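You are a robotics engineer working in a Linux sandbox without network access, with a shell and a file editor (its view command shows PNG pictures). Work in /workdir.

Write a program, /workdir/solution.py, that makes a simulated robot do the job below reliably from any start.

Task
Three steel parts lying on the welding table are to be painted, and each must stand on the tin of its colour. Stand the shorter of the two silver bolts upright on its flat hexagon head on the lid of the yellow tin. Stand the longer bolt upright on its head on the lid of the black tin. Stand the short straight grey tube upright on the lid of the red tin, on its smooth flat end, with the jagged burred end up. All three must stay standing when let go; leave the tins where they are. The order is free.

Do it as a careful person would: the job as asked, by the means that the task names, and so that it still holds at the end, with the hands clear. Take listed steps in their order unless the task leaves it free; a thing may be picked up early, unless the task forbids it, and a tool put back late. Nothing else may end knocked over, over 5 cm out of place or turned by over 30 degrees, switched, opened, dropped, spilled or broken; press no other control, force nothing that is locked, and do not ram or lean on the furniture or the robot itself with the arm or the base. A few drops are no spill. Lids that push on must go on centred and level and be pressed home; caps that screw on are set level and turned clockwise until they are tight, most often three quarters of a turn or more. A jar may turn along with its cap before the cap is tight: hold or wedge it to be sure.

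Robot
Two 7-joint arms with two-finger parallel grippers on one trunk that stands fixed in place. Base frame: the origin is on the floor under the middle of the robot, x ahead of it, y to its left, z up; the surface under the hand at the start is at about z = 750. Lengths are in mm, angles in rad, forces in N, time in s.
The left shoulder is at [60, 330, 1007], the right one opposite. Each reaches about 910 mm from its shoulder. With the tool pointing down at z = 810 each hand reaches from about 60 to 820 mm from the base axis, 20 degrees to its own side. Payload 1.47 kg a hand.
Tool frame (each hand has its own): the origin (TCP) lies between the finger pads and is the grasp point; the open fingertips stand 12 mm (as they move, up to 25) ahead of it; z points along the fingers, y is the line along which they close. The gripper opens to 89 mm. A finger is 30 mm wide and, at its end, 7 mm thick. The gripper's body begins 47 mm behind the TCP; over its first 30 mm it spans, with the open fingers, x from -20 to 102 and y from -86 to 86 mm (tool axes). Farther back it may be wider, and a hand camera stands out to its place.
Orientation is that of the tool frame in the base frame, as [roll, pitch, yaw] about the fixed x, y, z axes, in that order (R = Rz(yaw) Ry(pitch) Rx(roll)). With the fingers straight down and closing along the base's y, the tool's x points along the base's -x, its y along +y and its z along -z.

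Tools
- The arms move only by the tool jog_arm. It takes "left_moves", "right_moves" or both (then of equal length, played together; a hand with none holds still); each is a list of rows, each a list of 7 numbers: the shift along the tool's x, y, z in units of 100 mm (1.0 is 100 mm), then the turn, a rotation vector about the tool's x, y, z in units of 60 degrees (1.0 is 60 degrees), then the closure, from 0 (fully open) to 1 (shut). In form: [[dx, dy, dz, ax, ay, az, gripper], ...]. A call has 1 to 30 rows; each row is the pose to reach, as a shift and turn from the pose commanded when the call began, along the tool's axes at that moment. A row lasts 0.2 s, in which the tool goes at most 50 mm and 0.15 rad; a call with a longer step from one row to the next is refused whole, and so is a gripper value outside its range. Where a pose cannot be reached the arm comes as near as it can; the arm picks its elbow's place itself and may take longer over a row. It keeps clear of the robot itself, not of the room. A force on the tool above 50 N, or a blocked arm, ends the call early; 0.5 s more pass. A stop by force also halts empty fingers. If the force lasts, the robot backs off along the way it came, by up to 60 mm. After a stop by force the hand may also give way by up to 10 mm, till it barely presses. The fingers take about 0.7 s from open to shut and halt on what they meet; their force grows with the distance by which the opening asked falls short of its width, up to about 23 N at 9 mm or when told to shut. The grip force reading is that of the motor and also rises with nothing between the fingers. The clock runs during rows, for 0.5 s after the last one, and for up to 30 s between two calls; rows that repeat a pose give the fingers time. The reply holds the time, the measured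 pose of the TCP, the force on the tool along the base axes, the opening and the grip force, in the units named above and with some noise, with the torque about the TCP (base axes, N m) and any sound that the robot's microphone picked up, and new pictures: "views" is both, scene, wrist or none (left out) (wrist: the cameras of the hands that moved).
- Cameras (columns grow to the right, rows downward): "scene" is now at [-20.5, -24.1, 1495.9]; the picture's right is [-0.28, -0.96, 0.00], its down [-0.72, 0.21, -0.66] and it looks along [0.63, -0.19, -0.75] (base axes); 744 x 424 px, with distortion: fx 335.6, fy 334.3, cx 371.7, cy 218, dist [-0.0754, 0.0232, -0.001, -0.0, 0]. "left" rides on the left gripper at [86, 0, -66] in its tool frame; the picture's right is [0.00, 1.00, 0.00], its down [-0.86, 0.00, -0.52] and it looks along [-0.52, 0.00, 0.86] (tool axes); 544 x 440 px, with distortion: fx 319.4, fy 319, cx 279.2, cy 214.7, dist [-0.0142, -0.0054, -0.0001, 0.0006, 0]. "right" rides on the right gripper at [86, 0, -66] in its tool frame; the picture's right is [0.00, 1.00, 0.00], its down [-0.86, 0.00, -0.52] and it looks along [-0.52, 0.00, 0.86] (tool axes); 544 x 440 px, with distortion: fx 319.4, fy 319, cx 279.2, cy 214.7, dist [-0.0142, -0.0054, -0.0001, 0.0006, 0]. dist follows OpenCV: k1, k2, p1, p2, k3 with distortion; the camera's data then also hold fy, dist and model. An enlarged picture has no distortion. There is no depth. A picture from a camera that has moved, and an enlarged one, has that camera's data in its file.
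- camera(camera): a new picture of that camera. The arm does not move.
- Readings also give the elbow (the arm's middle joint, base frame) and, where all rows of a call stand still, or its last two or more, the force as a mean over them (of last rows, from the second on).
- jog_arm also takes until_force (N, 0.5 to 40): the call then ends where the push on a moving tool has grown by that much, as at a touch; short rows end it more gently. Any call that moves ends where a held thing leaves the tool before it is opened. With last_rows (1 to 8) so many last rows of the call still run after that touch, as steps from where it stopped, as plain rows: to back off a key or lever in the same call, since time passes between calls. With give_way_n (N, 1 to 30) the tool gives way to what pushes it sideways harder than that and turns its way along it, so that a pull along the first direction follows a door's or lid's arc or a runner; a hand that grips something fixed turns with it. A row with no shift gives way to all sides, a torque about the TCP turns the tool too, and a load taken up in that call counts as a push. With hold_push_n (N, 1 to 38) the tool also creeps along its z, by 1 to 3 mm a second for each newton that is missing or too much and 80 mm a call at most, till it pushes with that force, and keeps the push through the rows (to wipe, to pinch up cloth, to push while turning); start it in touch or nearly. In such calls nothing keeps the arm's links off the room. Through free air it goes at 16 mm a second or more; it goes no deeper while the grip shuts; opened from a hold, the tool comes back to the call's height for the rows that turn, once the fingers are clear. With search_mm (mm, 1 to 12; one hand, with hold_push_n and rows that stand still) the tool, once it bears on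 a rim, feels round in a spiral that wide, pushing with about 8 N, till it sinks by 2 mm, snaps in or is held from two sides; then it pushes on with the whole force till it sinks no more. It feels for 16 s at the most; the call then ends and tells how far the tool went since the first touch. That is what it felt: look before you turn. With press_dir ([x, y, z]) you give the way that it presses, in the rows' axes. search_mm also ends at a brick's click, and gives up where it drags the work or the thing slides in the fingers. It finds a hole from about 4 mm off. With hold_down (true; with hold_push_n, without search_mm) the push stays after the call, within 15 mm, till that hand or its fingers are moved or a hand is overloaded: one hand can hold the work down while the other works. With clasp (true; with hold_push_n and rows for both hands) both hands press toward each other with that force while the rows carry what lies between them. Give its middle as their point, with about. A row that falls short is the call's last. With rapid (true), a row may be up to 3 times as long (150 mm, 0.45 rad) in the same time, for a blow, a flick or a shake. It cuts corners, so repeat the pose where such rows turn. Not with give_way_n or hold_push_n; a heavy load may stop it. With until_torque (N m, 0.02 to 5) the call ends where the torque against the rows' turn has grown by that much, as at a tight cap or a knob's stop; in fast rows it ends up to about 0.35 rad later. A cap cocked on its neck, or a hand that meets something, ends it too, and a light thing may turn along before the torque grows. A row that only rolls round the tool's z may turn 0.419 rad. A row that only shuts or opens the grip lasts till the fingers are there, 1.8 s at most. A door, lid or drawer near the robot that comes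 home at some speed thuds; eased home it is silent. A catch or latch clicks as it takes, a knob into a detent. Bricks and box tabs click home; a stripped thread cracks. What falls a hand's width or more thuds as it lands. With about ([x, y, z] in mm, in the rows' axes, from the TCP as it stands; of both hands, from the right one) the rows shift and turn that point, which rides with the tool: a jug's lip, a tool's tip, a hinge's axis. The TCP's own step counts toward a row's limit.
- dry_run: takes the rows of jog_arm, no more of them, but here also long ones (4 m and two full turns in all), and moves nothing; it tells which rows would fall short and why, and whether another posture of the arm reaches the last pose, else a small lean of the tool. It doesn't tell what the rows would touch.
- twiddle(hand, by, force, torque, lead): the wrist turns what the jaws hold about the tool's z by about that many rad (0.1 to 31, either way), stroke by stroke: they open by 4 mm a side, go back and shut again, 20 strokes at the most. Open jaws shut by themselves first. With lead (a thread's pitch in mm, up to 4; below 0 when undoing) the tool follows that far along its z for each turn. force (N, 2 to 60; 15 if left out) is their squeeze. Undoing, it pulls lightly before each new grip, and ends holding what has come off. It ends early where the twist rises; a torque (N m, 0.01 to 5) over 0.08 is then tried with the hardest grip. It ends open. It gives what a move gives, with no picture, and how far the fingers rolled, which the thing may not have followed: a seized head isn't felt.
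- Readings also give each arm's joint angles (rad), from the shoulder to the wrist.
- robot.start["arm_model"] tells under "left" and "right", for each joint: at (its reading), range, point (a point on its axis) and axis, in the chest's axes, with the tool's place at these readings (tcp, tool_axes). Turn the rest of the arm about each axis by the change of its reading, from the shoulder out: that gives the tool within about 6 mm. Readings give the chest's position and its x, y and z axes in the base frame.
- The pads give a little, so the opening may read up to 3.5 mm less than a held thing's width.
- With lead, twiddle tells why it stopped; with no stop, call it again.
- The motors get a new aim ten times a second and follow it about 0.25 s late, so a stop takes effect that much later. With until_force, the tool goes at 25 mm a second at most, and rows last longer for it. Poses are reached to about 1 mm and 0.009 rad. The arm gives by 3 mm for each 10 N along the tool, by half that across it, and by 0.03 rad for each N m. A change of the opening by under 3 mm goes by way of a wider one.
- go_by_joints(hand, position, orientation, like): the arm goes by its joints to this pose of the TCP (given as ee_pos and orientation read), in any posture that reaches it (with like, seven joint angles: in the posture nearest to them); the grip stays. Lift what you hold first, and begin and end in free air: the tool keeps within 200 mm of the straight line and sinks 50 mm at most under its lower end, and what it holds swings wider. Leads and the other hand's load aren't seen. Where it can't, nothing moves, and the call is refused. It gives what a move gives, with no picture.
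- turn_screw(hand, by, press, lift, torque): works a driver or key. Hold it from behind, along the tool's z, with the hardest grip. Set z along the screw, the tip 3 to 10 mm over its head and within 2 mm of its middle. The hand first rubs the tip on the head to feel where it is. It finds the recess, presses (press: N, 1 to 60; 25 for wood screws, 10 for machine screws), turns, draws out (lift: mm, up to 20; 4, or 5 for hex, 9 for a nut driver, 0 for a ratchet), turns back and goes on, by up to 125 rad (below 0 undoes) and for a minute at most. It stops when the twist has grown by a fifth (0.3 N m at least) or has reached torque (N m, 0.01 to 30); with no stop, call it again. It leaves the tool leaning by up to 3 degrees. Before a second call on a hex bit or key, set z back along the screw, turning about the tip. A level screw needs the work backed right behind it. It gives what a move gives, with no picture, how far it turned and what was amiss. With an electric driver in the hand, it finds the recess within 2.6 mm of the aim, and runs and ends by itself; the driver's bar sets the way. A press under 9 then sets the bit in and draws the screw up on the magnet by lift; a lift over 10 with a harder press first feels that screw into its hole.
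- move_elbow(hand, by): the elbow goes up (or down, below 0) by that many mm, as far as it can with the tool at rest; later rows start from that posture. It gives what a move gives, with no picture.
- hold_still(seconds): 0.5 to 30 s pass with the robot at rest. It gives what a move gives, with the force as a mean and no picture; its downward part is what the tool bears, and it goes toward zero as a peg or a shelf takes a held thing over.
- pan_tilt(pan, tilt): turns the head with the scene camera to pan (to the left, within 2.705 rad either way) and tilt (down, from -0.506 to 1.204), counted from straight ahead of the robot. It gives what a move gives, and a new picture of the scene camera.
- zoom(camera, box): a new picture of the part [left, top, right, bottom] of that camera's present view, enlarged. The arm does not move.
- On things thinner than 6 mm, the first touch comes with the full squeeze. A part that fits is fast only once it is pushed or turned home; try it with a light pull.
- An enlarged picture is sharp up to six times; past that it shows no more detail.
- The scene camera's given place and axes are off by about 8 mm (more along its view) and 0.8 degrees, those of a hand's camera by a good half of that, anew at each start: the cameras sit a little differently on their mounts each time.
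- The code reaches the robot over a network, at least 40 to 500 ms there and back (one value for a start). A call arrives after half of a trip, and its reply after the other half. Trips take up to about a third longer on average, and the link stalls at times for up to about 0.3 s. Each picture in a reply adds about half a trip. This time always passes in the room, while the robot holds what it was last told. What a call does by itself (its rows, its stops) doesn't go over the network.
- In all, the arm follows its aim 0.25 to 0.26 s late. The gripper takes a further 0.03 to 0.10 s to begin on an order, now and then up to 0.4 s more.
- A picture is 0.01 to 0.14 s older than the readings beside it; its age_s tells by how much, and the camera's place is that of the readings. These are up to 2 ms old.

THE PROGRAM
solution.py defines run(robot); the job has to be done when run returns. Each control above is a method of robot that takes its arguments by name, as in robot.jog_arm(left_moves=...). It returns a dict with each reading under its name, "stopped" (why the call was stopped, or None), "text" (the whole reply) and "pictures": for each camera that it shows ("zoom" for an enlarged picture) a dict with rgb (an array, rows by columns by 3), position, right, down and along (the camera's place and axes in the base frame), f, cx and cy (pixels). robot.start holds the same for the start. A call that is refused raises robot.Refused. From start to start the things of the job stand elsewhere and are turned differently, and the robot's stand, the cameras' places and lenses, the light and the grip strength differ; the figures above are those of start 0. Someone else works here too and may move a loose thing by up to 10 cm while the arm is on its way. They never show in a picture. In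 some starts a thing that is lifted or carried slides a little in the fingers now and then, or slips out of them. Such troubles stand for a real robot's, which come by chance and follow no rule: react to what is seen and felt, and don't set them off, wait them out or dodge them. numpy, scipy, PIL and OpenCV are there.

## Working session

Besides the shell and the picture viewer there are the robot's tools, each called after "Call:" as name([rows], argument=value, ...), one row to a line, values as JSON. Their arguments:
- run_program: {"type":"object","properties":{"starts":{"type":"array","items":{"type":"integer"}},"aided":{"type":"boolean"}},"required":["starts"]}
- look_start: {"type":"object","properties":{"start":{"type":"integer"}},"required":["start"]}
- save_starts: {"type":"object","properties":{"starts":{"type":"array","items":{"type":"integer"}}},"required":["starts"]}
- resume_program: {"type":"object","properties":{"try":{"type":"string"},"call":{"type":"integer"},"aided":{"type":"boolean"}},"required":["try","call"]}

Start 0 reads:
clock: 0.0
left_ee_pos: [418.7, 197.3, 1090.3]
left_orientation: [3.141, 0.0, 3.142]
left_contact_force: [0.7, -0.5, -0.2]
left_moment: [0.0, 0.04, 0.0]
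left_finger_gap: 88.9
left_grasp_force: 0.0
left_joint angles: [0.66, -0.335, -0.251, 2.012, -0.082, 1.454, -2.709]
left_elbow: [31.8, 370.0, 1301.1]
right_ee_pos: [421.5, -191.6, 1047.2]
right_orientation: [3.142, 0.002, 3.14]
right_contact_force: [-0.3, 0.0, -0.2]
right_moment: [0.01, 0.02, 0.01]
right_finger_gap: 89.0
right_grasp_force: 0.1
right_joint angles: [1.431, -0.524, -0.846, 2.11, -0.389, 1.408, -2.417]
right_elbow: [82.4, -451.9, 1278.4]
chest position: [-0.0, 0.1, 1007.2]
chest axes: [[1.0, -0.0002, 0.0], [0.0002, 1.0, 0.0], [0.0, 0.0, 1.0]]
head pan, tilt: [-0.288, 0.852]
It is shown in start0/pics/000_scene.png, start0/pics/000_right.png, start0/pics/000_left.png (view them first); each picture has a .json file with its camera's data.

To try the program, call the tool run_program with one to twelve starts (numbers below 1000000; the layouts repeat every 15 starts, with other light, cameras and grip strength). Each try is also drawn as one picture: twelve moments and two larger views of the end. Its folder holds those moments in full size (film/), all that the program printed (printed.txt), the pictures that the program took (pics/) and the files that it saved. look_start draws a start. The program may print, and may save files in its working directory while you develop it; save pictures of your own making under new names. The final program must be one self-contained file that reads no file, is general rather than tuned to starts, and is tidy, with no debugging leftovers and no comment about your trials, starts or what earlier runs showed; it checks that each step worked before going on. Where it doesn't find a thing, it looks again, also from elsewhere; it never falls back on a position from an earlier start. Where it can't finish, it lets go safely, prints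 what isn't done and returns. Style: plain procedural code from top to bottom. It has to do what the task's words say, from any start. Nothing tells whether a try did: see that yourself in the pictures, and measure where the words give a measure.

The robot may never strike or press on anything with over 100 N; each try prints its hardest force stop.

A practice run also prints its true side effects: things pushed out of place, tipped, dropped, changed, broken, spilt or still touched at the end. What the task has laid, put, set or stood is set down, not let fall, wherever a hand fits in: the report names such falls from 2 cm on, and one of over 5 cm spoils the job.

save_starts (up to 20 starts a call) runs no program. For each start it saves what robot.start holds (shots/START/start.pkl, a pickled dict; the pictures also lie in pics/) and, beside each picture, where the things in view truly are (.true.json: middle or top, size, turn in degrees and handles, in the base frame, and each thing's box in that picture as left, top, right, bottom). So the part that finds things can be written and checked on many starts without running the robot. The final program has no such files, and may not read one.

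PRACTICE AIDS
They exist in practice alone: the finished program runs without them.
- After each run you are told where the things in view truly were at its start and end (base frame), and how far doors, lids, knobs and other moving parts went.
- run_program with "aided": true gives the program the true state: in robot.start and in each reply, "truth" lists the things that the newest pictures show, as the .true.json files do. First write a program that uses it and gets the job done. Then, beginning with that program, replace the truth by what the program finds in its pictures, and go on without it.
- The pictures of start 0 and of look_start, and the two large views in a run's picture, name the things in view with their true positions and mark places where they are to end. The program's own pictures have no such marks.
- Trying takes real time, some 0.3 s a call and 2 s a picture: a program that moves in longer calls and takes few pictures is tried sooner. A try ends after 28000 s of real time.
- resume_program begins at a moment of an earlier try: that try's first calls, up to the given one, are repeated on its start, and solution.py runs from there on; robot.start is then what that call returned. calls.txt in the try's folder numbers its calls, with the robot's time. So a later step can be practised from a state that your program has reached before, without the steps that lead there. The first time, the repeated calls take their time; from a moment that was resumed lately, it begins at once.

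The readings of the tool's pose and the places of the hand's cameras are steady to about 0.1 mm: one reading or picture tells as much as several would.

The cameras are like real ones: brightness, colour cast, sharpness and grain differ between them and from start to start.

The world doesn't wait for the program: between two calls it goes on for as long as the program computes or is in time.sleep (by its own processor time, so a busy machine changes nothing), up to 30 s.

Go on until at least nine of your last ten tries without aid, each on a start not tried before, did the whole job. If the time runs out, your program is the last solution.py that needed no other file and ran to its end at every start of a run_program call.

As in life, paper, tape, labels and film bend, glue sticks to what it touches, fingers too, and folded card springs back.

```bash
cd /workdir; ls -laR . | head -50; cat start0/pics/*.json; nproc; python3 -V
```

```text
.:
total 16
drwxr-xr-x  4 agent agent 4096 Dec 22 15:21 .
drwxr-xr-x 22 root  root  4096 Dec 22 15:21 ..
drwxr-xr-x  2 agent agent 4096 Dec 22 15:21 pics
drwxr-xr-x  3 agent agent 4096 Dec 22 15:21 start0

./pics:
total 8
drwxr-xr-x 2 agent agent 4096 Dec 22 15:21 .
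drwxr-xr-x 4 agent agent 4096 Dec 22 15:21 ..

./start0:
total 12
drwxr-xr-x 3 agent agent 4096 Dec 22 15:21 .
drwxr-xr-x 4 agent agent 4096 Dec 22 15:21 ..
drwxr-xr-x 2 agent agent 4096 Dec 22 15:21 pics

./start0/pics:
total 968
drwxr-xr-x 2 agent agent   4096 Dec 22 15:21 .
drwxr-xr-x 3 agent agent   4096 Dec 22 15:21 ..
-rw-r--r-- 1 agent agent    272 Jan  1  1970 000_left.json
-rw-r--r-- 1 agent agent 262632 Jan  1  1970 000_left.png
-rw-r--r-- 1 agent agent    274 Jan  1  1970 000_right.json
-rw-r--r-- 1 agent agent 274917 Jan  1  1970 000_right.png
-rw-r--r-- 1 agent agent    271 Jan  1  1970 000_scene.json
-rw-r--r-- 1 agent agent 421946 Jan  1  1970 000_scene.png
{"position": [332.4, 197.1, 1155.8], "right": [-0.0, 1.0, -0.0006], "down": [0.8557, 0.0003, 0.5175], "along": [0.5175, -0.0004, -0.8557], "f": 319.4, "cx": 279.2, "cy": 214.7, "fy": 319.0, "dist": [-0.0142, -0.0054, -0.0001, 0.0006, 0], "model": "radial", "age_s": 0.034}{"position": [334.8, -191.0, 1113.2], "right": [0.0007, 1.0, -0.0009], "down": [0.855, -0.0001, 0.5187], "along": [0.5187, -0.0011, -0.855], "f": 319.4, "cx": 279.2, "cy": 214.7, "fy": 319.0, "dist": [-0.0142, -0.0054, -0.0001, 0.0006, 0], "model": "radial", "age_s": 0.025}{"position": [-20.5, -24.1, 1495.9], "right": [-0.284, -0.9588, 0.0], "down": [-0.7212, 0.2136, -0.659], "along": [0.6319, -0.1871, -0.7521], "f": 335.6, "cx": 371.7, "cy": 218.0, "fy": 334.3, "dist": [-0.0754, 0.0232, -0.001, -0.0, 0], "model": "radial", "age_s": 0.022}2
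Python 3.13.15
```

View /workdir/start0/pics/000_scene.png

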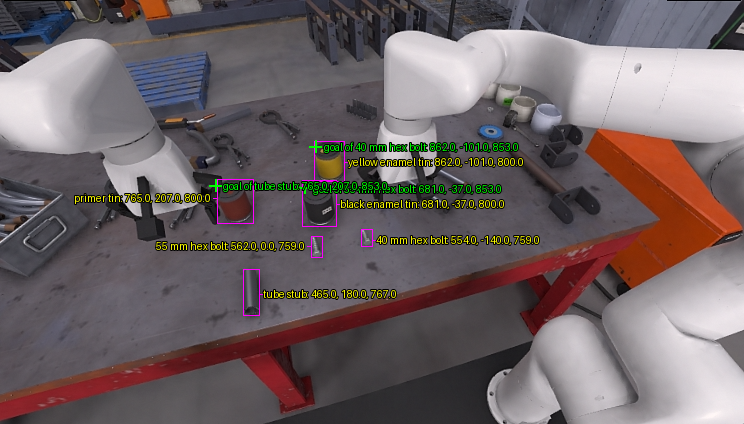

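View /workdir/start0/pics/000_right.png

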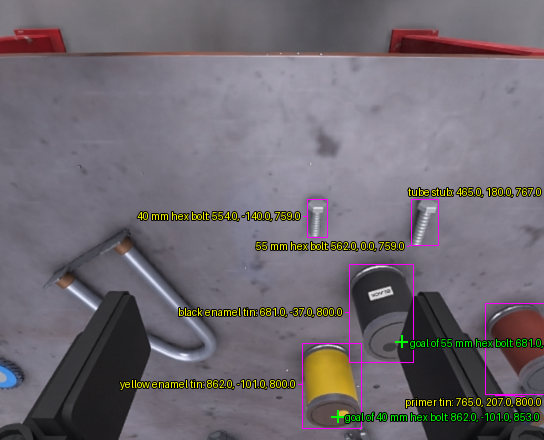

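View /workdir/start0/pics/000_left.png

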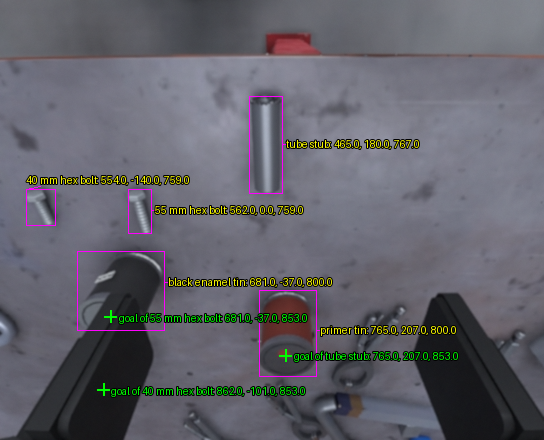

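Call:
save_starts(starts=[0,1,2,3,4,5,6,7,8,9,10,11,12,13,14,15,16,17,18,19])

```text
shots/0: start.pkl, pics/000_scene.true.json, pics/000_right.true.json, pics/000_left.true.json
shots/1: start.pkl, pics/000_scene.true.json, pics/000_right.true.json, pics/000_left.true.json
shots/2: start.pkl, pics/000_scene.true.json, pics/000_right.true.json, pics/000_left.true.json
shots/3: start.pkl, pics/000_scene.true.json, pics/000_right.true.json, pics/000_left.true.json
shots/4: start.pkl, pics/000_scene.true.json, pics/000_right.true.json, pics/000_left.true.json
shots/5: start.pkl, pics/000_scene.true.json, pics/000_right.true.json, pics/000_left.true.json
shots/6: start.pkl, pics/000_scene.true.json, pics/000_right.true.json, pics/000_left.true.json
shots/7: start.pkl, pics/000_scene.true.json, pics/000_right.true.json, pics/000_left.true.json
shots/8: start.pkl, pics/000_scene.true.json, pics/000_right.true.json, pics/000_left.true.json
shots/9: start.pkl, pics/000_scene.true.json, pics/000_right.true.json, pics/000_left.true.json
shots/10: start.pkl, pics/000_scene.true.json, pics/000_right.true.json, pics/000_left.true.json
shots/11: start.pkl, pics/000_scene.true.json, pics/000_right.true.json, pics/000_left.true.json
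shots/12: start.pkl, pics/000_scene.true.json, pics/000_right.true.json, pics/000_left.true.json
shots/13: start.pkl, pics/000_scene.true.json, pics/000_right.true.json, pics/000_left.true.json
shots/14: start.pkl, pics/000_scene.true.json, pics/000_right.true.json, pics/000_left.true.json
shots/15: start.pkl, pics/000_scene.true.json, pics/000_right.true.json, pics/000_left.true.json
shots/16: start.pkl, pics/000_scene.true.json, pics/000_right.true.json, pics/000_left.true.json
shots/17: start.pkl, pics/000_scene.true.json, pics/000_right.true.json, pics/000_left.true.json
shots/18: start.pkl, pics/000_scene.true.json, pics/000_right.true.json, pics/000_left.true.json
shots/19: start.pkl, pics/000_scene.true.json, pics/000_right.true.json, pics/000_left.true.json
```

```bash
cd /workdir; ls -R shots/0; cat shots/0/pics/000_scene.true.json; echo; python3 -c "
import pickle,pprint
d=pickle.load(open('shots/0/start.pkl','rb'))
for k,v in d.items():
    if k=='pictures':
        for c,p in v.items(): print(c,{a:(b if a!='rgb' else b.shape) for a,b in p.items()})
    else: print(k,v)
"; pip list 2>/dev/null; free -g
```

```text
shots/0:
pics
start.pkl

shots/0/pics:
000_left.json
000_left.png
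000_left.true.json
000_right.json
000_right.png
000_right.true.json
000_scene.json
000_scene.png
000_scene.true.json
{"time_s": 0.0, "things": [{"name": "40 mm hex bolt", "centre": [554.0, -140.0, 759.0], "size": [24.0, 21.0, 49.0], "yaw": -90.0, "tilt": 95, "foot_top_z": [747.0, 771.0], "box": [361, 229, 372, 246]}, {"name": "yellow enamel tin", "centre": [862.0, -101.0, 800.0], "size": [86.0, 86.0, 100.0], "yaw": 73.0, "tilt": 0, "foot_top_z": [750.0, 850.0], "box": [314, 141, 344, 181]}, {"name": "55 mm hex bolt", "centre": [562.0, 0.0, 759.0], "size": [24.0, 21.0, 64.0], "yaw": -90.0, "tilt": 94, "foot_top_z": [747.0, 771.0], "box": [311, 236, 322, 257]}, {"name": "black enamel tin", "centre": [681.0, -37.0, 800.0], "size": [86.0, 86.0, 100.0], "yaw": -67.0, "tilt": 0, "foot_top_z": [750.0, 850.0], "box": [302, 180, 336, 226]}, {"name": "tube stub", "centre": [465.0, 180.0, 767.0], "size": [34.0, 34.0, 110.0], "yaw": -90.0, "tilt": 90, "foot_top_z": [743.0, 790.0], "box": [243, 269, 259, 315]}, {"name": "primer tin", "centre": [765.0, 207.0, 800.0], "size": [86.0, 86.0, 100.0], "yaw": 167.0, "tilt": 0, "foot_top_z": [750.0, 850.0], "box": [217, 179, 253, 223]}]}
stopped None
text clock: 0.0
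left_ee_pos: [418.7, 197.3, 1090.3]
left_orientation: [3.141, 0.0, 3.142]
left_contact_force: [0.7, -0.5, -0.2]
left_moment: [0.0, 0.04, 0.0]
left_finger_gap: 88.9
left_grasp_force: 0.0
left_joint angles: [0.66, -0.335, -0.251, 2.012, -0.082, 1.454, -2.709]
left_elbow: [31.8, 370.0, 1301.1]
right_ee_pos: [421.5, -191.6, 1047.2]
right_orientation: [3.142, 0.002, 3.14]
right_contact_force: [-0.3, 0.0, -0.2]
right_moment: [0.01, 0.02, 0.01]
right_finger_gap: 89.0
right_grasp_force: 0.1
right_joint angles: [1.431, -0.524, -0.846, 2.11, -0.389, 1.408, -2.417]
right_elbow: [82.4, -451.9, 1278.4]
chest position: [-0.0, 0.1, 1007.2]
chest axes: [[1.0, -0.0002, 0.0], [0.0002, 1.0, 0.0], [0.0, 0.0, 1.0]]
head pan, tilt: [-0.288, 0.852]
clock 0.0
left_ee_pos [418.7, 197.3, 1090.3]
left_orientation [3.141, 0.0, 3.142]
left_contact_force [0.7, -0.5, -0.2]
left_moment [0.0, 0.04, 0.0]
left_finger_gap 88.9
left_grasp_force 0.0
left_joint angles [0.66, -0.335, -0.251, 2.012, -0.082, 1.454, -2.709]
left_elbow [31.8, 370.0, 1301.1]
right_ee_pos [421.5, -191.6, 1047.2]
right_orientation [3.142, 0.002, 3.14]
right_contact_force [-0.3, 0.0, -0.2]
right_moment [0.01, 0.02, 0.01]
right_finger_gap 89.0
right_grasp_force 0.1
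right_joint angles [1.431, -0.524, -0.846, 2.11, -0.389, 1.408, -2.417]
right_elbow [82.4, -451.9, 1278.4]
chest position [-0.0, 0.1, 1007.2]
chest axes [[1.0, -0.0002, 0.0], [0.0002, 1.0, 0.0], [0.0, 0.0, 1.0]]
head pan, tilt [-0.288, 0.852]
scene {'position': array([ -20.5,  -24.1, 1495.9]), 'right': array([-0.284 , -0.9588,  0.    ]), 'down': array([-0.7212,  0.2136, -0.659 ]), 'along': array([ 0.6319, -0.1871, -0.7521]), 'f': 335.6, 'cx': 371.7, 'cy': 218.0, 'fy': 334.3, 'dist': array([-0.0754,  0.0232, -0.001 , -0.    ,  0.    ]), 'model': 'radial', 'age_s': 0.022, 'rgb': (424, 744, 3)}
right {'position': array([ 334.8, -191. , 1113.2]), 'right': array([ 7.e-04,  1.e+00, -9.e-04]), 'down': array([ 8.550e-01, -1.000e-04,  5.187e-01]), 'along': array([ 0.5187, -0.0011, -0.855 ]), 'f': 319.4, 'cx': 279.2, 'cy': 214.7, 'fy': 319.0, 'dist': array([-0.0142, -0.0054, -0.0001,  0.0006,  0.    ]), 'model': 'radial', 'age_s': 0.025, 'rgb': (440, 544, 3)}
left {'position': array([ 332.4,  197.1, 1155.8]), 'right': array([-0.e+00,  1.e+00, -6.e-04]), 'down': array([8.557e-01, 3.000e-04, 5.175e-01]), 'along': array([ 5.175e-01, -4.000e-04, -8.557e-01]), 'f': 319.4, 'cx': 279.2, 'cy': 214.7, 'fy': 319.0, 'dist': array([-0.0142, -0.0054, -0.0001,  0.0006,  0.    ]), 'model': 'radial', 'age_s': 0.034, 'rgb': (440, 544, 3)}
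arm_model {'left': {'at': [0.66043, -0.33441, -0.25063, 2.01324, -0.08203, 1.45351, -2.7091], 'range': [[-3.05433, 3.05433], [-2.02458, 2.05949], [-3.05433, 3.05433], [-0.05236, 3.15905], [-3.05433, 3.05433], [-1.65806, 3.10669], [-3.05433, 3.05433]], 'point': [[60.0, 330.0, 0.0], [60.0, 330.0, 0.0], [-15.9, 389.0, 276.8], [30.0, 369.8, 293.5], [349.6, 229.1, 330.1], [349.6, 229.1, 330.1], [418.6, 197.3, 233.1]], 'axis': [[0.0, 0.0, -1.0], [0.6135, 0.7897, 0.0], [0.2592, -0.2014, -0.9446], [0.4093, 0.9088, -0.0814], [-0.9016, 0.4165, 0.117], [0.4194, 0.9078, 0.0], [0.0, 0.0, 1.0]], 'slides': [False, False, False, False, False, False, False], 'tcp': [418.6, 197.3, 83.3], 'tool_axes': [[-1.0, 0.0003, 0.0], [0.0003, 1.0, 0.0], [0.0, 0.0, -1.0]]}, 'right': {'at': [1.43134, -0.52377, -0.84579, 2.11045, -0.38991, 1.409, -2.41746], 'range': [[-3.05433, 3.05433], [-2.02458, 2.05949], [-3.05433, 3.05433], [-0.05236, 3.15905], [-3.05433, 3.05433], [-1.65806, 3.10669], [-3.05433, 3.05433]], 'point': [[60.0, -330.0, 0.0], [60.0, -330.0, 0.0], [39.6, -475.1, 253.7], [82.7, -450.7, 271.1], [364.3, -241.5, 287.0], [364.3, -241.5, 287.0], [421.4, -191.2, 190.0]], 'axis': [[0.0, 0.0, 1.0], [-0.9903, 0.1389, 0.0], [-0.0695, -0.4953, 0.8659], [-0.5666, 0.734, 0.3744], [0.7401, 0.6531, -0.1604], [-0.6618, 0.7497, -0.0009], [0.0011, -0.0002, -1.0]], 'slides': [False, False, False, False, False, False, False], 'tcp': [421.6, -191.2, 40.2], 'tool_axes': [[-1.0, 0.001, -0.0011], [0.001, 1.0, -0.0002], [0.0011, -0.0002, -1.0]]}}
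               total        used        free      shared  buff/cache   available
Mem:               3           0           3           0           0           3
Swap:              0           0           0
```

```bash
cd /workdir; python3 -c "
import json,pickle
for s in range(20):
    d=pickle.load(open(f'shots/{s}/start.pkl','rb'))
    T={}
    for c in ['scene','left','right']:
        for t in json.load(open(f'shots/{s}/pics/000_{c}.true.json'))['things']:
            T.setdefault(t['name'],t).setdefault('cams',[]).append(c[0])
    print(s,d['left_ee_pos'],d['right_ee_pos'],d['chest position'],d['head pan, tilt'],d['pictures']['scene']['position'],d['pictures']['scene']['f'],d['pictures']['left']['f'],d['pictures']['right']['f'])
    for n in sorted(T): t=T[n]; print('   ',n,t['centre'],t['size'],t['yaw'],t['tilt'],t['foot_top_z'],t['cams'])
"; python3 -c "
import cv2,scipy,numpy;print(cv2.__version__,scipy.__version__,numpy.__version__)"; python3 -c "import matplotlib"; python3 -c "import torch"; python3 -c "import sklearn"; which gcc g++
```

```text
0 [418.7, 197.3, 1090.3] [421.5, -191.6, 1047.2] [-0.0, 0.1, 1007.2] [-0.288, 0.852] [ -20.5  -24.1 1495.9] 335.6 319.4 319.4
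    40 mm hex bolt [554.0, -140.0, 759.0] [24.0, 21.0, 49.0] -90.0 95 [747.0, 771.0] ['s', 'l', 'r']
    55 mm hex bolt [562.0, 0.0, 759.0] [24.0, 21.0, 64.0] -90.0 94 [747.0, 771.0] ['s', 'l', 'r']
    black enamel tin [681.0, -37.0, 800.0] [86.0, 86.0, 100.0] -67.0 0 [750.0, 850.0] ['s', 'l', 'r']
    primer tin [765.0, 207.0, 800.0] [86.0, 86.0, 100.0] 167.0 0 [750.0, 850.0] ['s', 'l', 'r']
    tube stub [465.0, 180.0, 767.0] [34.0, 34.0, 110.0] -90.0 90 [743.0, 790.0] ['s', 'l', 'r']
    yellow enamel tin [862.0, -101.0, 800.0] [86.0, 86.0, 100.0] 73.0 0 [750.0, 850.0] ['s', 'l', 'r']
1 [355.4, 164.5, 1099.4] [433.6, -161.4, 1044.0] [-0.2, -0.1, 1007.0] [0.099, 0.81] [ -15.1    8.7 1499.4] 378.8 319.4 319.4
    40 mm hex bolt [454.0, -140.0, 759.0] [24.0, 21.0, 49.0] -90.0 95 [747.0, 771.0] ['s', 'l', 'r']
    55 mm hex bolt [462.0, 0.0, 759.0] [24.0, 21.0, 64.0] -90.0 94 [747.0, 771.0] ['s', 'l', 'r']
    black enamel tin [844.0, -49.0, 800.0] [86.0, 86.0, 100.0] 116.0 0 [750.0, 850.0] ['s', 'l', 'r']
    primer tin [546.0, 194.0, 800.0] [86.0, 86.0, 100.0] 110.0 0 [750.0, 850.0] ['s', 'l', 'r']
    tube handle [633.0, -386.0, 764.0] [279.0, 156.0, 35.0] -148.0 0 [746.0, 782.0] ['s', 'l', 'r']
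    tube stub [365.0, 180.0, 767.0] [34.0, 34.0, 110.0] -90.0 90 [743.0, 790.0] ['s', 'l', 'r']
    yellow enamel tin [678.0, -150.0, 800.0] [86.0, 86.0, 100.0] 145.0 0 [750.0, 850.0] ['s', 'l', 'r']
2 [361.8, 150.0, 1092.1] [424.9, -183.5, 1050.4] [-0.1, 0.0, 1007.0] [0.024, 0.838] [ -16.2    2.1 1497. ] 368.4 319.4 319.4
    40 mm hex bolt [554.0, -140.0, 759.0] [24.0, 21.0, 49.0] -90.0 95 [747.0, 771.0] ['s', 'l', 'r']
    55 mm hex bolt [562.0, 0.0, 759.0] [24.0, 21.0, 64.0] -90.0 94 [747.0, 771.0] ['s', 'l', 'r']
    black enamel tin [706.0, 33.0, 800.0] [86.0, 86.0, 100.0] 8.0 0 [750.0, 850.0] ['s', 'l', 'r']
    primer tin [658.0, 318.0, 800.0] [86.0, 86.0, 100.0] 17.0 0 [750.0, 850.0] ['s', 'l', 'r']
    tube stub [465.0, 180.0, 767.0] [34.0, 34.0, 110.0] -90.0 90 [743.0, 790.0] ['s', 'l', 'r']
    yellow enamel tin [848.0, -90.0, 800.0] [86.0, 86.0, 100.0] -109.0 0 [750.0, 850.0] ['s', 'l', 'r']
3 [419.4, 195.6, 1046.1] [421.8, -190.6, 1015.1] [0.0, -0.1, 1006.9] [0.22, 0.794] [ -15.9   19.3 1500.8] 280.7 319.4 319.4
    40 mm hex bolt [554.0, -190.0, 759.0] [24.0, 21.0, 49.0] -90.0 95 [747.0, 771.0] ['s', 'l', 'r']
    55 mm hex bolt [562.0, -50.0, 759.0] [24.0, 21.0, 64.0] -90.0 94 [747.0, 771.0] ['s', 'l', 'r']
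    black enamel tin [868.0, 100.0, 800.0] [86.0, 86.0, 100.0] -35.0 0 [750.0, 850.0] ['s', 'l', 'r']
    primer tin [616.0, 164.0, 800.0] [86.0, 86.0, 100.0] -68.0 0 [750.0, 850.0] ['s', 'l', 'r']
    tube stub [465.0, 130.0, 767.0] [34.0, 34.0, 110.0] -90.0 90 [743.0, 790.0] ['s', 'l', 'r']
    yellow enamel tin [667.0, -69.0, 800.0] [86.0, 86.0, 100.0] 92.0 0 [750.0, 850.0] ['s', 'l', 'r']
4 [405.7, 222.9, 1076.7] [378.6, -99.2, 1079.4] [-0.2, -0.0, 1006.8] [-0.117, 0.803] [ -14.9  -10.3 1500. ] 384.6 319.4 319.4
    40 mm hex bolt [604.0, -140.0, 759.0] [24.0, 21.0, 49.0] -90.0 95 [747.0, 771.0] ['s', 'l', 'r']
    55 mm hex bolt [612.0, 0.0, 759.0] [24.0, 21.0, 64.0] -90.0 94 [747.0, 771.0] ['s', 'l', 'r']
    black enamel tin [803.0, 201.0, 800.0] [86.0, 86.0, 100.0] -174.0 0 [750.0, 850.0] ['s', 'l', 'r']
    primer tin [672.0, 160.0, 800.0] [86.0, 86.0, 100.0] 132.0 0 [750.0, 850.0] ['s', 'l', 'r']
    tube stub [515.0, 180.0, 767.0] [34.0, 34.0, 110.0] -90.0 90 [743.0, 790.0] ['s', 'l', 'r']
    yellow enamel tin [898.0, -158.0, 800.0] [86.0, 86.0, 100.0] -23.0 0 [750.0, 850.0] ['s', 'l', 'r']
5 [470.0, 218.1, 1021.0] [437.6, -151.2, 1019.5] [0.0, -0.3, 1006.9] [0.058, 0.752] [ -10.5    5.3 1503.4] 310.4 319.4 319.4
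    40 mm hex bolt [554.0, -140.0, 759.0] [24.0, 21.0, 49.0] -90.0 95 [747.0, 771.0] ['s', 'l', 'r']
    55 mm hex bolt [562.0, 0.0, 759.0] [24.0, 21.0, 64.0] -90.0 94 [747.0, 771.0] ['s', 'l', 'r']
    black enamel tin [620.0, 171.0, 800.0] [86.0, 86.0, 100.0] -46.0 0 [750.0, 850.0] ['s', 'l', 'r']
    primer tin [749.0, 147.0, 800.0] [86.0, 86.0, 100.0] 165.0 0 [750.0, 850.0] ['s', 'l', 'r']
    tube stub [465.0, 180.0, 767.0] [34.0, 34.0, 110.0] -90.0 90 [743.0, 790.0] ['s', 'l', 'r']
    yellow enamel tin [790.0, -134.0, 800.0] [86.0, 86.0, 100.0] 37.0 0 [750.0, 850.0] ['s', 'l', 'r']
6 [434.8, 158.4, 1049.2] [429.8, -172.1, 1050.8] [0.0, -0.0, 1007.0] [0.044, 0.888] [ -19.3    3.6 1492.8] 365.4 319.4 319.4
    40 mm hex bolt [554.0, -190.0, 759.0] [24.0, 21.0, 49.0] -90.0 95 [747.0, 771.0] ['s', 'l', 'r']
    55 mm hex bolt [562.0, -50.0, 759.0] [24.0, 21.0, 64.0] -90.0 94 [747.0, 771.0] ['s', 'l', 'r']
    black enamel tin [839.0, -59.0, 800.0] [86.0, 86.0, 100.0] -50.0 0 [750.0, 850.0] ['s', 'l', 'r']
    primer tin [662.0, 387.0, 800.0] [86.0, 86.0, 100.0] 76.0 0 [750.0, 850.0] ['s', 'l', 'r']
    tube stub [465.0, 130.0, 767.0] [34.0, 34.0, 110.0] -90.0 90 [743.0, 790.0] ['s', 'l', 'r']
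    yellow enamel tin [697.0, -152.0, 800.0] [86.0, 86.0, 100.0] -17.0 0 [750.0, 850.0] ['s', 'l', 'r']
7 [424.7, 183.8, 1010.9] [431.3, -167.8, 1028.0] [-0.1, -0.1, 1006.9] [0.03, 0.92] [ -21.3    2.4 1490.3] 289.2 319.4 319.4
    40 mm hex bolt [554.0, -140.0, 759.0] [24.0, 21.0, 49.0] -90.0 95 [747.0, 771.0] ['s', 'l', 'r']
    55 mm hex bolt [562.0, 0.0, 759.0] [24.0, 21.0, 64.0] -90.0 94 [747.0, 771.0] ['s', 'l', 'r']
    black enamel tin [686.0, 162.0, 800.0] [86.0, 86.0, 100.0] 81.0 0 [750.0, 850.0] ['s', 'l', 'r']
    primer tin [658.0, 291.0, 800.0] [86.0, 86.0, 100.0] -11.0 0 [750.0, 850.0] ['s', 'l', 'r']
    tube stub [465.0, 180.0, 767.0] [34.0, 34.0, 110.0] -90.0 90 [743.0, 790.0] ['s', 'l', 'r']
    yellow enamel tin [873.0, -89.0, 800.0] [86.0, 86.0, 100.0] -155.0 0 [750.0, 850.0] ['s', 'l', 'r']
8 [418.9, 196.5, 1026.6] [412.6, -209.4, 1029.3] [0.1, -0.1, 1007.0] [0.091, 0.85] [ -17.3    7.6 1496. ] 316.2 319.4 319.4
    40 mm hex bolt [554.0, -190.0, 759.0] [24.0, 21.0, 49.0] -90.0 95 [747.0, 771.0] ['s', 'l', 'r']
    55 mm hex bolt [562.0, -50.0, 759.0] [24.0, 21.0, 64.0] -90.0 94 [747.0, 771.0] ['s', 'l', 'r']
    black enamel tin [786.0, -40.0, 800.0] [86.0, 86.0, 100.0] -36.0 0 [750.0, 850.0] ['s', 'l', 'r']
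    primer tin [783.0, 142.0, 800.0] [86.0, 86.0, 100.0] -92.0 0 [750.0, 850.0] ['s', 'l', 'r']
    tube stub [465.0, 130.0, 767.0] [34.0, 34.0, 110.0] -90.0 90 [743.0, 790.0] ['s', 'l', 'r']
    yellow enamel tin [774.0, -187.0, 800.0] [86.0, 86.0, 100.0] -44.0 0 [750.0, 850.0] ['s', 'l', 'r']
9 [444.6, 129.1, 1053.9] [478.1, -239.6, 1015.6] [0.0, 0.0, 1007.0] [0.311, 0.942] [ -26.5   24.2 1488.4] 355.5 319.4 319.4
    40 mm hex bolt [454.0, -140.0, 759.0] [24.0, 21.0, 49.0] -90.0 95 [747.0, 771.0] ['s', 'l', 'r']
    55 mm hex bolt [462.0, 0.0, 759.0] [24.0, 21.0, 64.0] -90.0 94 [747.0, 771.0] ['s', 'l', 'r']
    black enamel tin [551.0, -133.0, 800.0] [86.0, 86.0, 100.0] 33.0 0 [750.0, 850.0] ['s', 'l', 'r']
    primer tin [512.0, 128.0, 800.0] [86.0, 86.0, 100.0] 173.0 0 [750.0, 850.0] ['s', 'l', 'r']
    tube handle [633.0, -386.0, 764.0] [279.0, 156.0, 35.0] -148.0 0 [746.0, 782.0] ['s', 'l', 'r']
    tube stub [365.0, 180.0, 767.0] [34.0, 34.0, 110.0] -90.0 90 [743.0, 790.0] ['s', 'l', 'r']
    yellow enamel tin [816.0, -127.0, 800.0] [86.0, 86.0, 100.0] 145.0 0 [750.0, 850.0] ['s', 'l', 'r']
10 [421.5, 191.1, 1066.0] [433.6, -162.0, 1040.5] [-0.2, 0.0, 1006.8] [-0.197, 1.021] [ -29.6  -14.5 1482.4] 339.2 319.4 319.4
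    40 mm hex bolt [454.0, -140.0, 759.0] [24.0, 21.0, 49.0] -90.0 95 [747.0, 771.0] ['s', 'l', 'r']
    55 mm hex bolt [462.0, 0.0, 759.0] [24.0, 21.0, 64.0] -90.0 94 [747.0, 771.0] ['s', 'l', 'r']
    black enamel tin [630.0, 52.0, 800.0] [86.0, 86.0, 100.0] 110.0 0 [750.0, 850.0] ['s', 'l', 'r']
    primer tin [785.0, 60.0, 800.0] [86.0, 86.0, 100.0] -147.0 0 [750.0, 850.0] ['s', 'l', 'r']
    tube handle [633.0, -386.0, 764.0] [279.0, 156.0, 35.0] -148.0 0 [746.0, 782.0] ['s', 'l', 'r']
    tube stub [365.0, 180.0, 767.0] [34.0, 34.0, 110.0] -90.0 90 [743.0, 790.0] ['s', 'l', 'r']
    yellow enamel tin [691.0, -132.0, 800.0] [86.0, 86.0, 100.0] 40.0 0 [750.0, 850.0] ['s', 'l', 'r']
11 [420.1, 194.7, 1015.3] [445.3, -126.3, 1007.3] [-0.1, 0.0, 1006.9] [0.41, 0.883] [ -25.8   33.2 1493.2] 344.8 319.4 319.4
    40 mm hex bolt [504.0, -90.0, 759.0] [24.0, 21.0, 49.0] -90.0 95 [747.0, 771.0] ['s', 'l', 'r']
    55 mm hex bolt [512.0, 50.0, 759.0] [24.0, 21.0, 64.0] -90.0 94 [747.0, 771.0] ['s', 'l', 'r']
    black enamel tin [734.0, 0.0, 800.0] [86.0, 86.0, 100.0] -156.0 0 [750.0, 850.0] ['s', 'l', 'r']
    primer tin [640.0, 187.0, 800.0] [86.0, 86.0, 100.0] 74.0 0 [750.0, 850.0] ['s', 'l', 'r']
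    tube handle [683.0, -336.0, 764.0] [279.0, 156.0, 35.0] -148.0 0 [746.0, 782.0] ['s', 'l', 'r']
    tube stub [415.0, 230.0, 767.0] [34.0, 34.0, 110.0] -90.0 90 [743.0, 790.0] ['s', 'l', 'r']
    yellow enamel tin [809.0, -125.0, 800.0] [86.0, 86.0, 100.0] 90.0 0 [750.0, 850.0] ['s', 'l', 'r']
12 [411.4, 212.2, 1054.7] [376.3, -107.9, 1068.5] [-0.0, -0.0, 1007.0] [0.452, 1.023] [ -35.7   32.2 1482.3] 312.0 319.4 319.4
    40 mm hex bolt [404.0, -90.0, 759.0] [24.0, 21.0, 49.0] -90.0 95 [747.0, 771.0] ['s', 'l', 'r']
    55 mm hex bolt [412.0, 50.0, 759.0] [24.0, 21.0, 64.0] -90.0 94 [747.0, 771.0] ['s', 'l', 'r']
    black enamel tin [780.0, -53.0, 800.0] [86.0, 86.0, 100.0] 11.0 0 [750.0, 850.0] ['s', 'l', 'r']
    primer tin [647.0, 279.0, 800.0] [86.0, 86.0, 100.0] 92.0 0 [750.0, 850.0] ['s', 'l', 'r']
    tube handle [583.0, -336.0, 764.0] [279.0, 156.0, 35.0] -148.0 0 [746.0, 782.0] ['s', 'l', 'r']
    tube stub [315.0, 230.0, 767.0] [34.0, 34.0, 110.0] -90.0 90 [743.0, 790.0] ['s', 'l', 'r']
    yellow enamel tin [613.0, -114.0, 800.0] [86.0, 86.0, 100.0] 60.0 0 [750.0, 850.0] ['s', 'l', 'r']
13 [381.5, 88.6, 1082.5] [402.7, -227.9, 1102.6] [-0.1, 0.1, 1007.0] [0.288, 0.916] [ -24.2   23.  1490.6] 278.5 319.4 319.4
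    40 mm hex bolt [504.0, -190.0, 759.0] [24.0, 21.0, 49.0] -90.0 95 [747.0, 771.0] ['s', 'l', 'r']
    55 mm hex bolt [512.0, -50.0, 759.0] [24.0, 21.0, 64.0] -90.0 94 [747.0, 771.0] ['s', 'l', 'r']
    black enamel tin [641.0, -187.0, 800.0] [86.0, 86.0, 100.0] -173.0 0 [750.0, 850.0] ['s', 'l', 'r']
    primer tin [751.0, 87.0, 800.0] [86.0, 86.0, 100.0] -10.0 0 [750.0, 850.0] ['s', 'l', 'r']
    tube stub [415.0, 130.0, 767.0] [34.0, 34.0, 110.0] -90.0 90 [743.0, 790.0] ['s', 'l', 'r']
    yellow enamel tin [791.0, -121.0, 800.0] [86.0, 86.0, 100.0] -158.0 0 [750.0, 850.0] ['s', 'l', 'r']
14 [430.8, 168.9, 1054.2] [426.6, -179.9, 1009.4] [0.0, 0.1, 1007.0] [-0.159, 0.71] [ -10.7  -14.6 1508.4] 276.5 319.4 319.4
    40 mm hex bolt [554.0, -140.0, 759.0] [24.0, 21.0, 49.0] -90.0 95 [747.0, 771.0] ['s', 'l', 'r']
    55 mm hex bolt [562.0, 0.0, 759.0] [24.0, 21.0, 64.0] -90.0 94 [747.0, 771.0] ['s', 'l', 'r']
    black enamel tin [832.0, -39.0, 800.0] [86.0, 86.0, 100.0] -104.0 0 [750.0, 850.0] ['s', 'l', 'r']
    primer tin [731.0, 207.0, 800.0] [86.0, 86.0, 100.0] 38.0 0 [750.0, 850.0] ['s', 'l', 'r']
    tube handle [733.0, -386.0, 764.0] [279.0, 156.0, 35.0] -148.0 0 [746.0, 782.0] ['s', 'l', 'r']
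    tube stub [465.0, 180.0, 767.0] [34.0, 34.0, 110.0] -90.0 90 [743.0, 790.0] ['s', 'l', 'r']
    yellow enamel tin [692.0, -141.0, 800.0] [86.0, 86.0, 100.0] -174.0 0 [750.0, 850.0] ['s', 'l', 'r']
15 [419.9, 194.6, 1073.4] [428.5, -175.0, 1073.8] [-0.0, -0.1, 1006.9] [0.353, 0.88] [ -23.9   28.7 1493.4] 361.5 319.4 319.4
    40 mm hex bolt [554.0, -140.0, 759.0] [24.0, 21.0, 49.0] -90.0 95 [747.0, 771.0] ['s', 'l', 'r']
    55 mm hex bolt [562.0, 0.0, 759.0] [24.0, 21.0, 64.0] -90.0 94 [747.0, 771.0] ['s', 'l', 'r']
    black enamel tin [681.0, -37.0, 800.0] [86.0, 86.0, 100.0] -67.0 0 [750.0, 850.0] ['s', 'l', 'r']
    primer tin [765.0, 207.0, 800.0] [86.0, 86.0, 100.0] 167.0 0 [750.0, 850.0] ['s', 'l', 'r']
    tube stub [465.0, 180.0, 767.0] [34.0, 34.0, 110.0] -90.0 90 [743.0, 790.0] ['s', 'l', 'r']
    yellow enamel tin [862.0, -101.0, 800.0] [86.0, 86.0, 100.0] 73.0 0 [750.0, 850.0] ['s', 'l', 'r']
16 [417.8, 199.0, 1017.0] [365.6, -139.9, 1077.7] [-0.1, 0.1, 1007.0] [-0.082, 0.925] [ -21.8   -6.5 1489.8] 370.1 319.4 319.4
    40 mm hex bolt [454.0, -140.0, 759.0] [24.0, 21.0, 49.0] -90.0 95 [747.0, 771.0] ['s', 'l', 'r']
    55 mm hex bolt [462.0, 0.0, 759.0] [24.0, 21.0, 64.0] -90.0 94 [747.0, 771.0] ['s', 'l', 'r']
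    black enamel tin [844.0, -49.0, 800.0] [86.0, 86.0, 100.0] 116.0 0 [750.0, 850.0] ['s', 'l', 'r']
    primer tin [546.0, 194.0, 800.0] [86.0, 86.0, 100.0] 110.0 0 [750.0, 850.0] ['s', 'l', 'r']
    tube stub [365.0, 180.0, 767.0] [34.0, 34.0, 110.0] -90.0 90 [743.0, 790.0] ['s', 'l', 'r']
    yellow enamel tin [678.0, -150.0, 800.0] [86.0, 86.0, 100.0] 145.0 0 [750.0, 850.0] ['s', 'l', 'r']
17 [348.3, 178.9, 1111.3] [376.3, -109.1, 1084.7] [-0.0, -0.1, 1007.1] [-0.105, 0.709] [  -6.9  -10.  1505.8] 302.4 319.4 319.4
    40 mm hex bolt [554.0, -140.0, 759.0] [24.0, 21.0, 49.0] -90.0 95 [747.0, 771.0] ['s', 'l', 'r']
    55 mm hex bolt [562.0, 0.0, 759.0] [24.0, 21.0, 64.0] -90.0 94 [747.0, 771.0] ['s', 'l', 'r']
    black enamel tin [706.0, 33.0, 800.0] [86.0, 86.0, 100.0] 8.0 0 [750.0, 850.0] ['s', 'l', 'r']
    primer tin [658.0, 318.0, 800.0] [86.0, 86.0, 100.0] 17.0 0 [750.0, 850.0] ['s', 'l', 'r']
    tube stub [465.0, 180.0, 767.0] [34.0, 34.0, 110.0] -90.0 90 [743.0, 790.0] ['s', 'l', 'r']
    yellow enamel tin [848.0, -90.0, 800.0] [86.0, 86.0, 100.0] -109.0 0 [750.0, 850.0] ['s', 'l', 'r']
18 [426.8, 179.0, 1041.6] [421.5, -191.2, 1014.5] [0.2, 0.1, 1007.1] [-0.337, 1.031] [ -33.1  -24.1 1481.6] 330.3 319.4 319.4
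    40 mm hex bolt [554.0, -190.0, 759.0] [24.0, 21.0, 49.0] -90.0 95 [747.0, 771.0] ['s', 'l', 'r']
    55 mm hex bolt [562.0, -50.0, 759.0] [24.0, 21.0, 64.0] -90.0 94 [747.0, 771.0] ['s', 'l', 'r']
    black enamel tin [868.0, 100.0, 800.0] [86.0, 86.0, 100.0] -35.0 0 [750.0, 850.0] ['s', 'l', 'r']
    primer tin [616.0, 164.0, 800.0] [86.0, 86.0, 100.0] -68.0 0 [750.0, 850.0] ['s', 'l', 'r']
    tube stub [465.0, 130.0, 767.0] [34.0, 34.0, 110.0] -90.0 90 [743.0, 790.0] ['s', 'l', 'r']
    yellow enamel tin [667.0, -69.0, 800.0] [86.0, 86.0, 100.0] 92.0 0 [750.0, 850.0] ['s', 'l', 'r']
19 [358.6, 157.8, 1107.5] [433.6, -162.0, 1051.7] [-0.2, 0.0, 1007.0] [-0.087, 0.798] [ -14.3   -7.8 1500.6] 344.8 319.4 319.4
    40 mm hex bolt [604.0, -140.0, 759.0] [24.0, 21.0, 49.0] -90.0 95 [747.0, 771.0] ['s', 'l', 'r']
    55 mm hex bolt [612.0, 0.0, 759.0] [24.0, 21.0, 64.0] -90.0 94 [747.0, 771.0] ['s', 'l', 'r']
    black enamel tin [803.0, 201.0, 800.0] [86.0, 86.0, 100.0] -174.0 0 [750.0, 850.0] ['s', 'l', 'r']
    primer tin [672.0, 160.0, 800.0] [86.0, 86.0, 100.0] 132.0 0 [750.0, 850.0] ['s', 'l', 'r']
    tube stub [515.0, 180.0, 767.0] [34.0, 34.0, 110.0] -90.0 90 [743.0, 790.0] ['s', 'l', 'r']
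    yellow enamel tin [898.0, -158.0, 800.0] [86.0, 86.0, 100.0] -23.0 0 [750.0, 850.0] ['s', 'l', 'r']
4.12.0 1.16.1 2.3.5Traceback (most recent call last):
  File "<string>", line 1, in <module>
    import matplotlib
ModuleNotFoundError: No module named 'matplotlib'
Traceback (most recent call last):
  File "<string>", line 1, in <module>
    import torch
ModuleNotFoundError: No module named 'torch'
Traceback (most recent call last):
  File "<string>", line 1, in <module>
    import sklearn
ModuleNotFoundError: No module named 'sklearn'
which: no gcc in (/usr/local/sbin:/usr/local/bin:/usr/sbin:/usr/bin:/sbin:/bin)
which: no g++ in (/usr/local/sbin:/usr/local/bin:/usr/sbin:/usr/bin:/sbin:/bin)
```

```bash
cd /workdir; python3 -c "
from PIL import Image
for k in range(3):
    M=Image.new('RGB',(744*2,424*3))
    for i in range(6):
        M.paste(Image.open(f'shots/{k*6+i}/pics/000_scene.png'),((i%2)*744,(i//2)*424))
    M.save(f'pics/scenes{k}.png')
"
```

```text
(no output)
```

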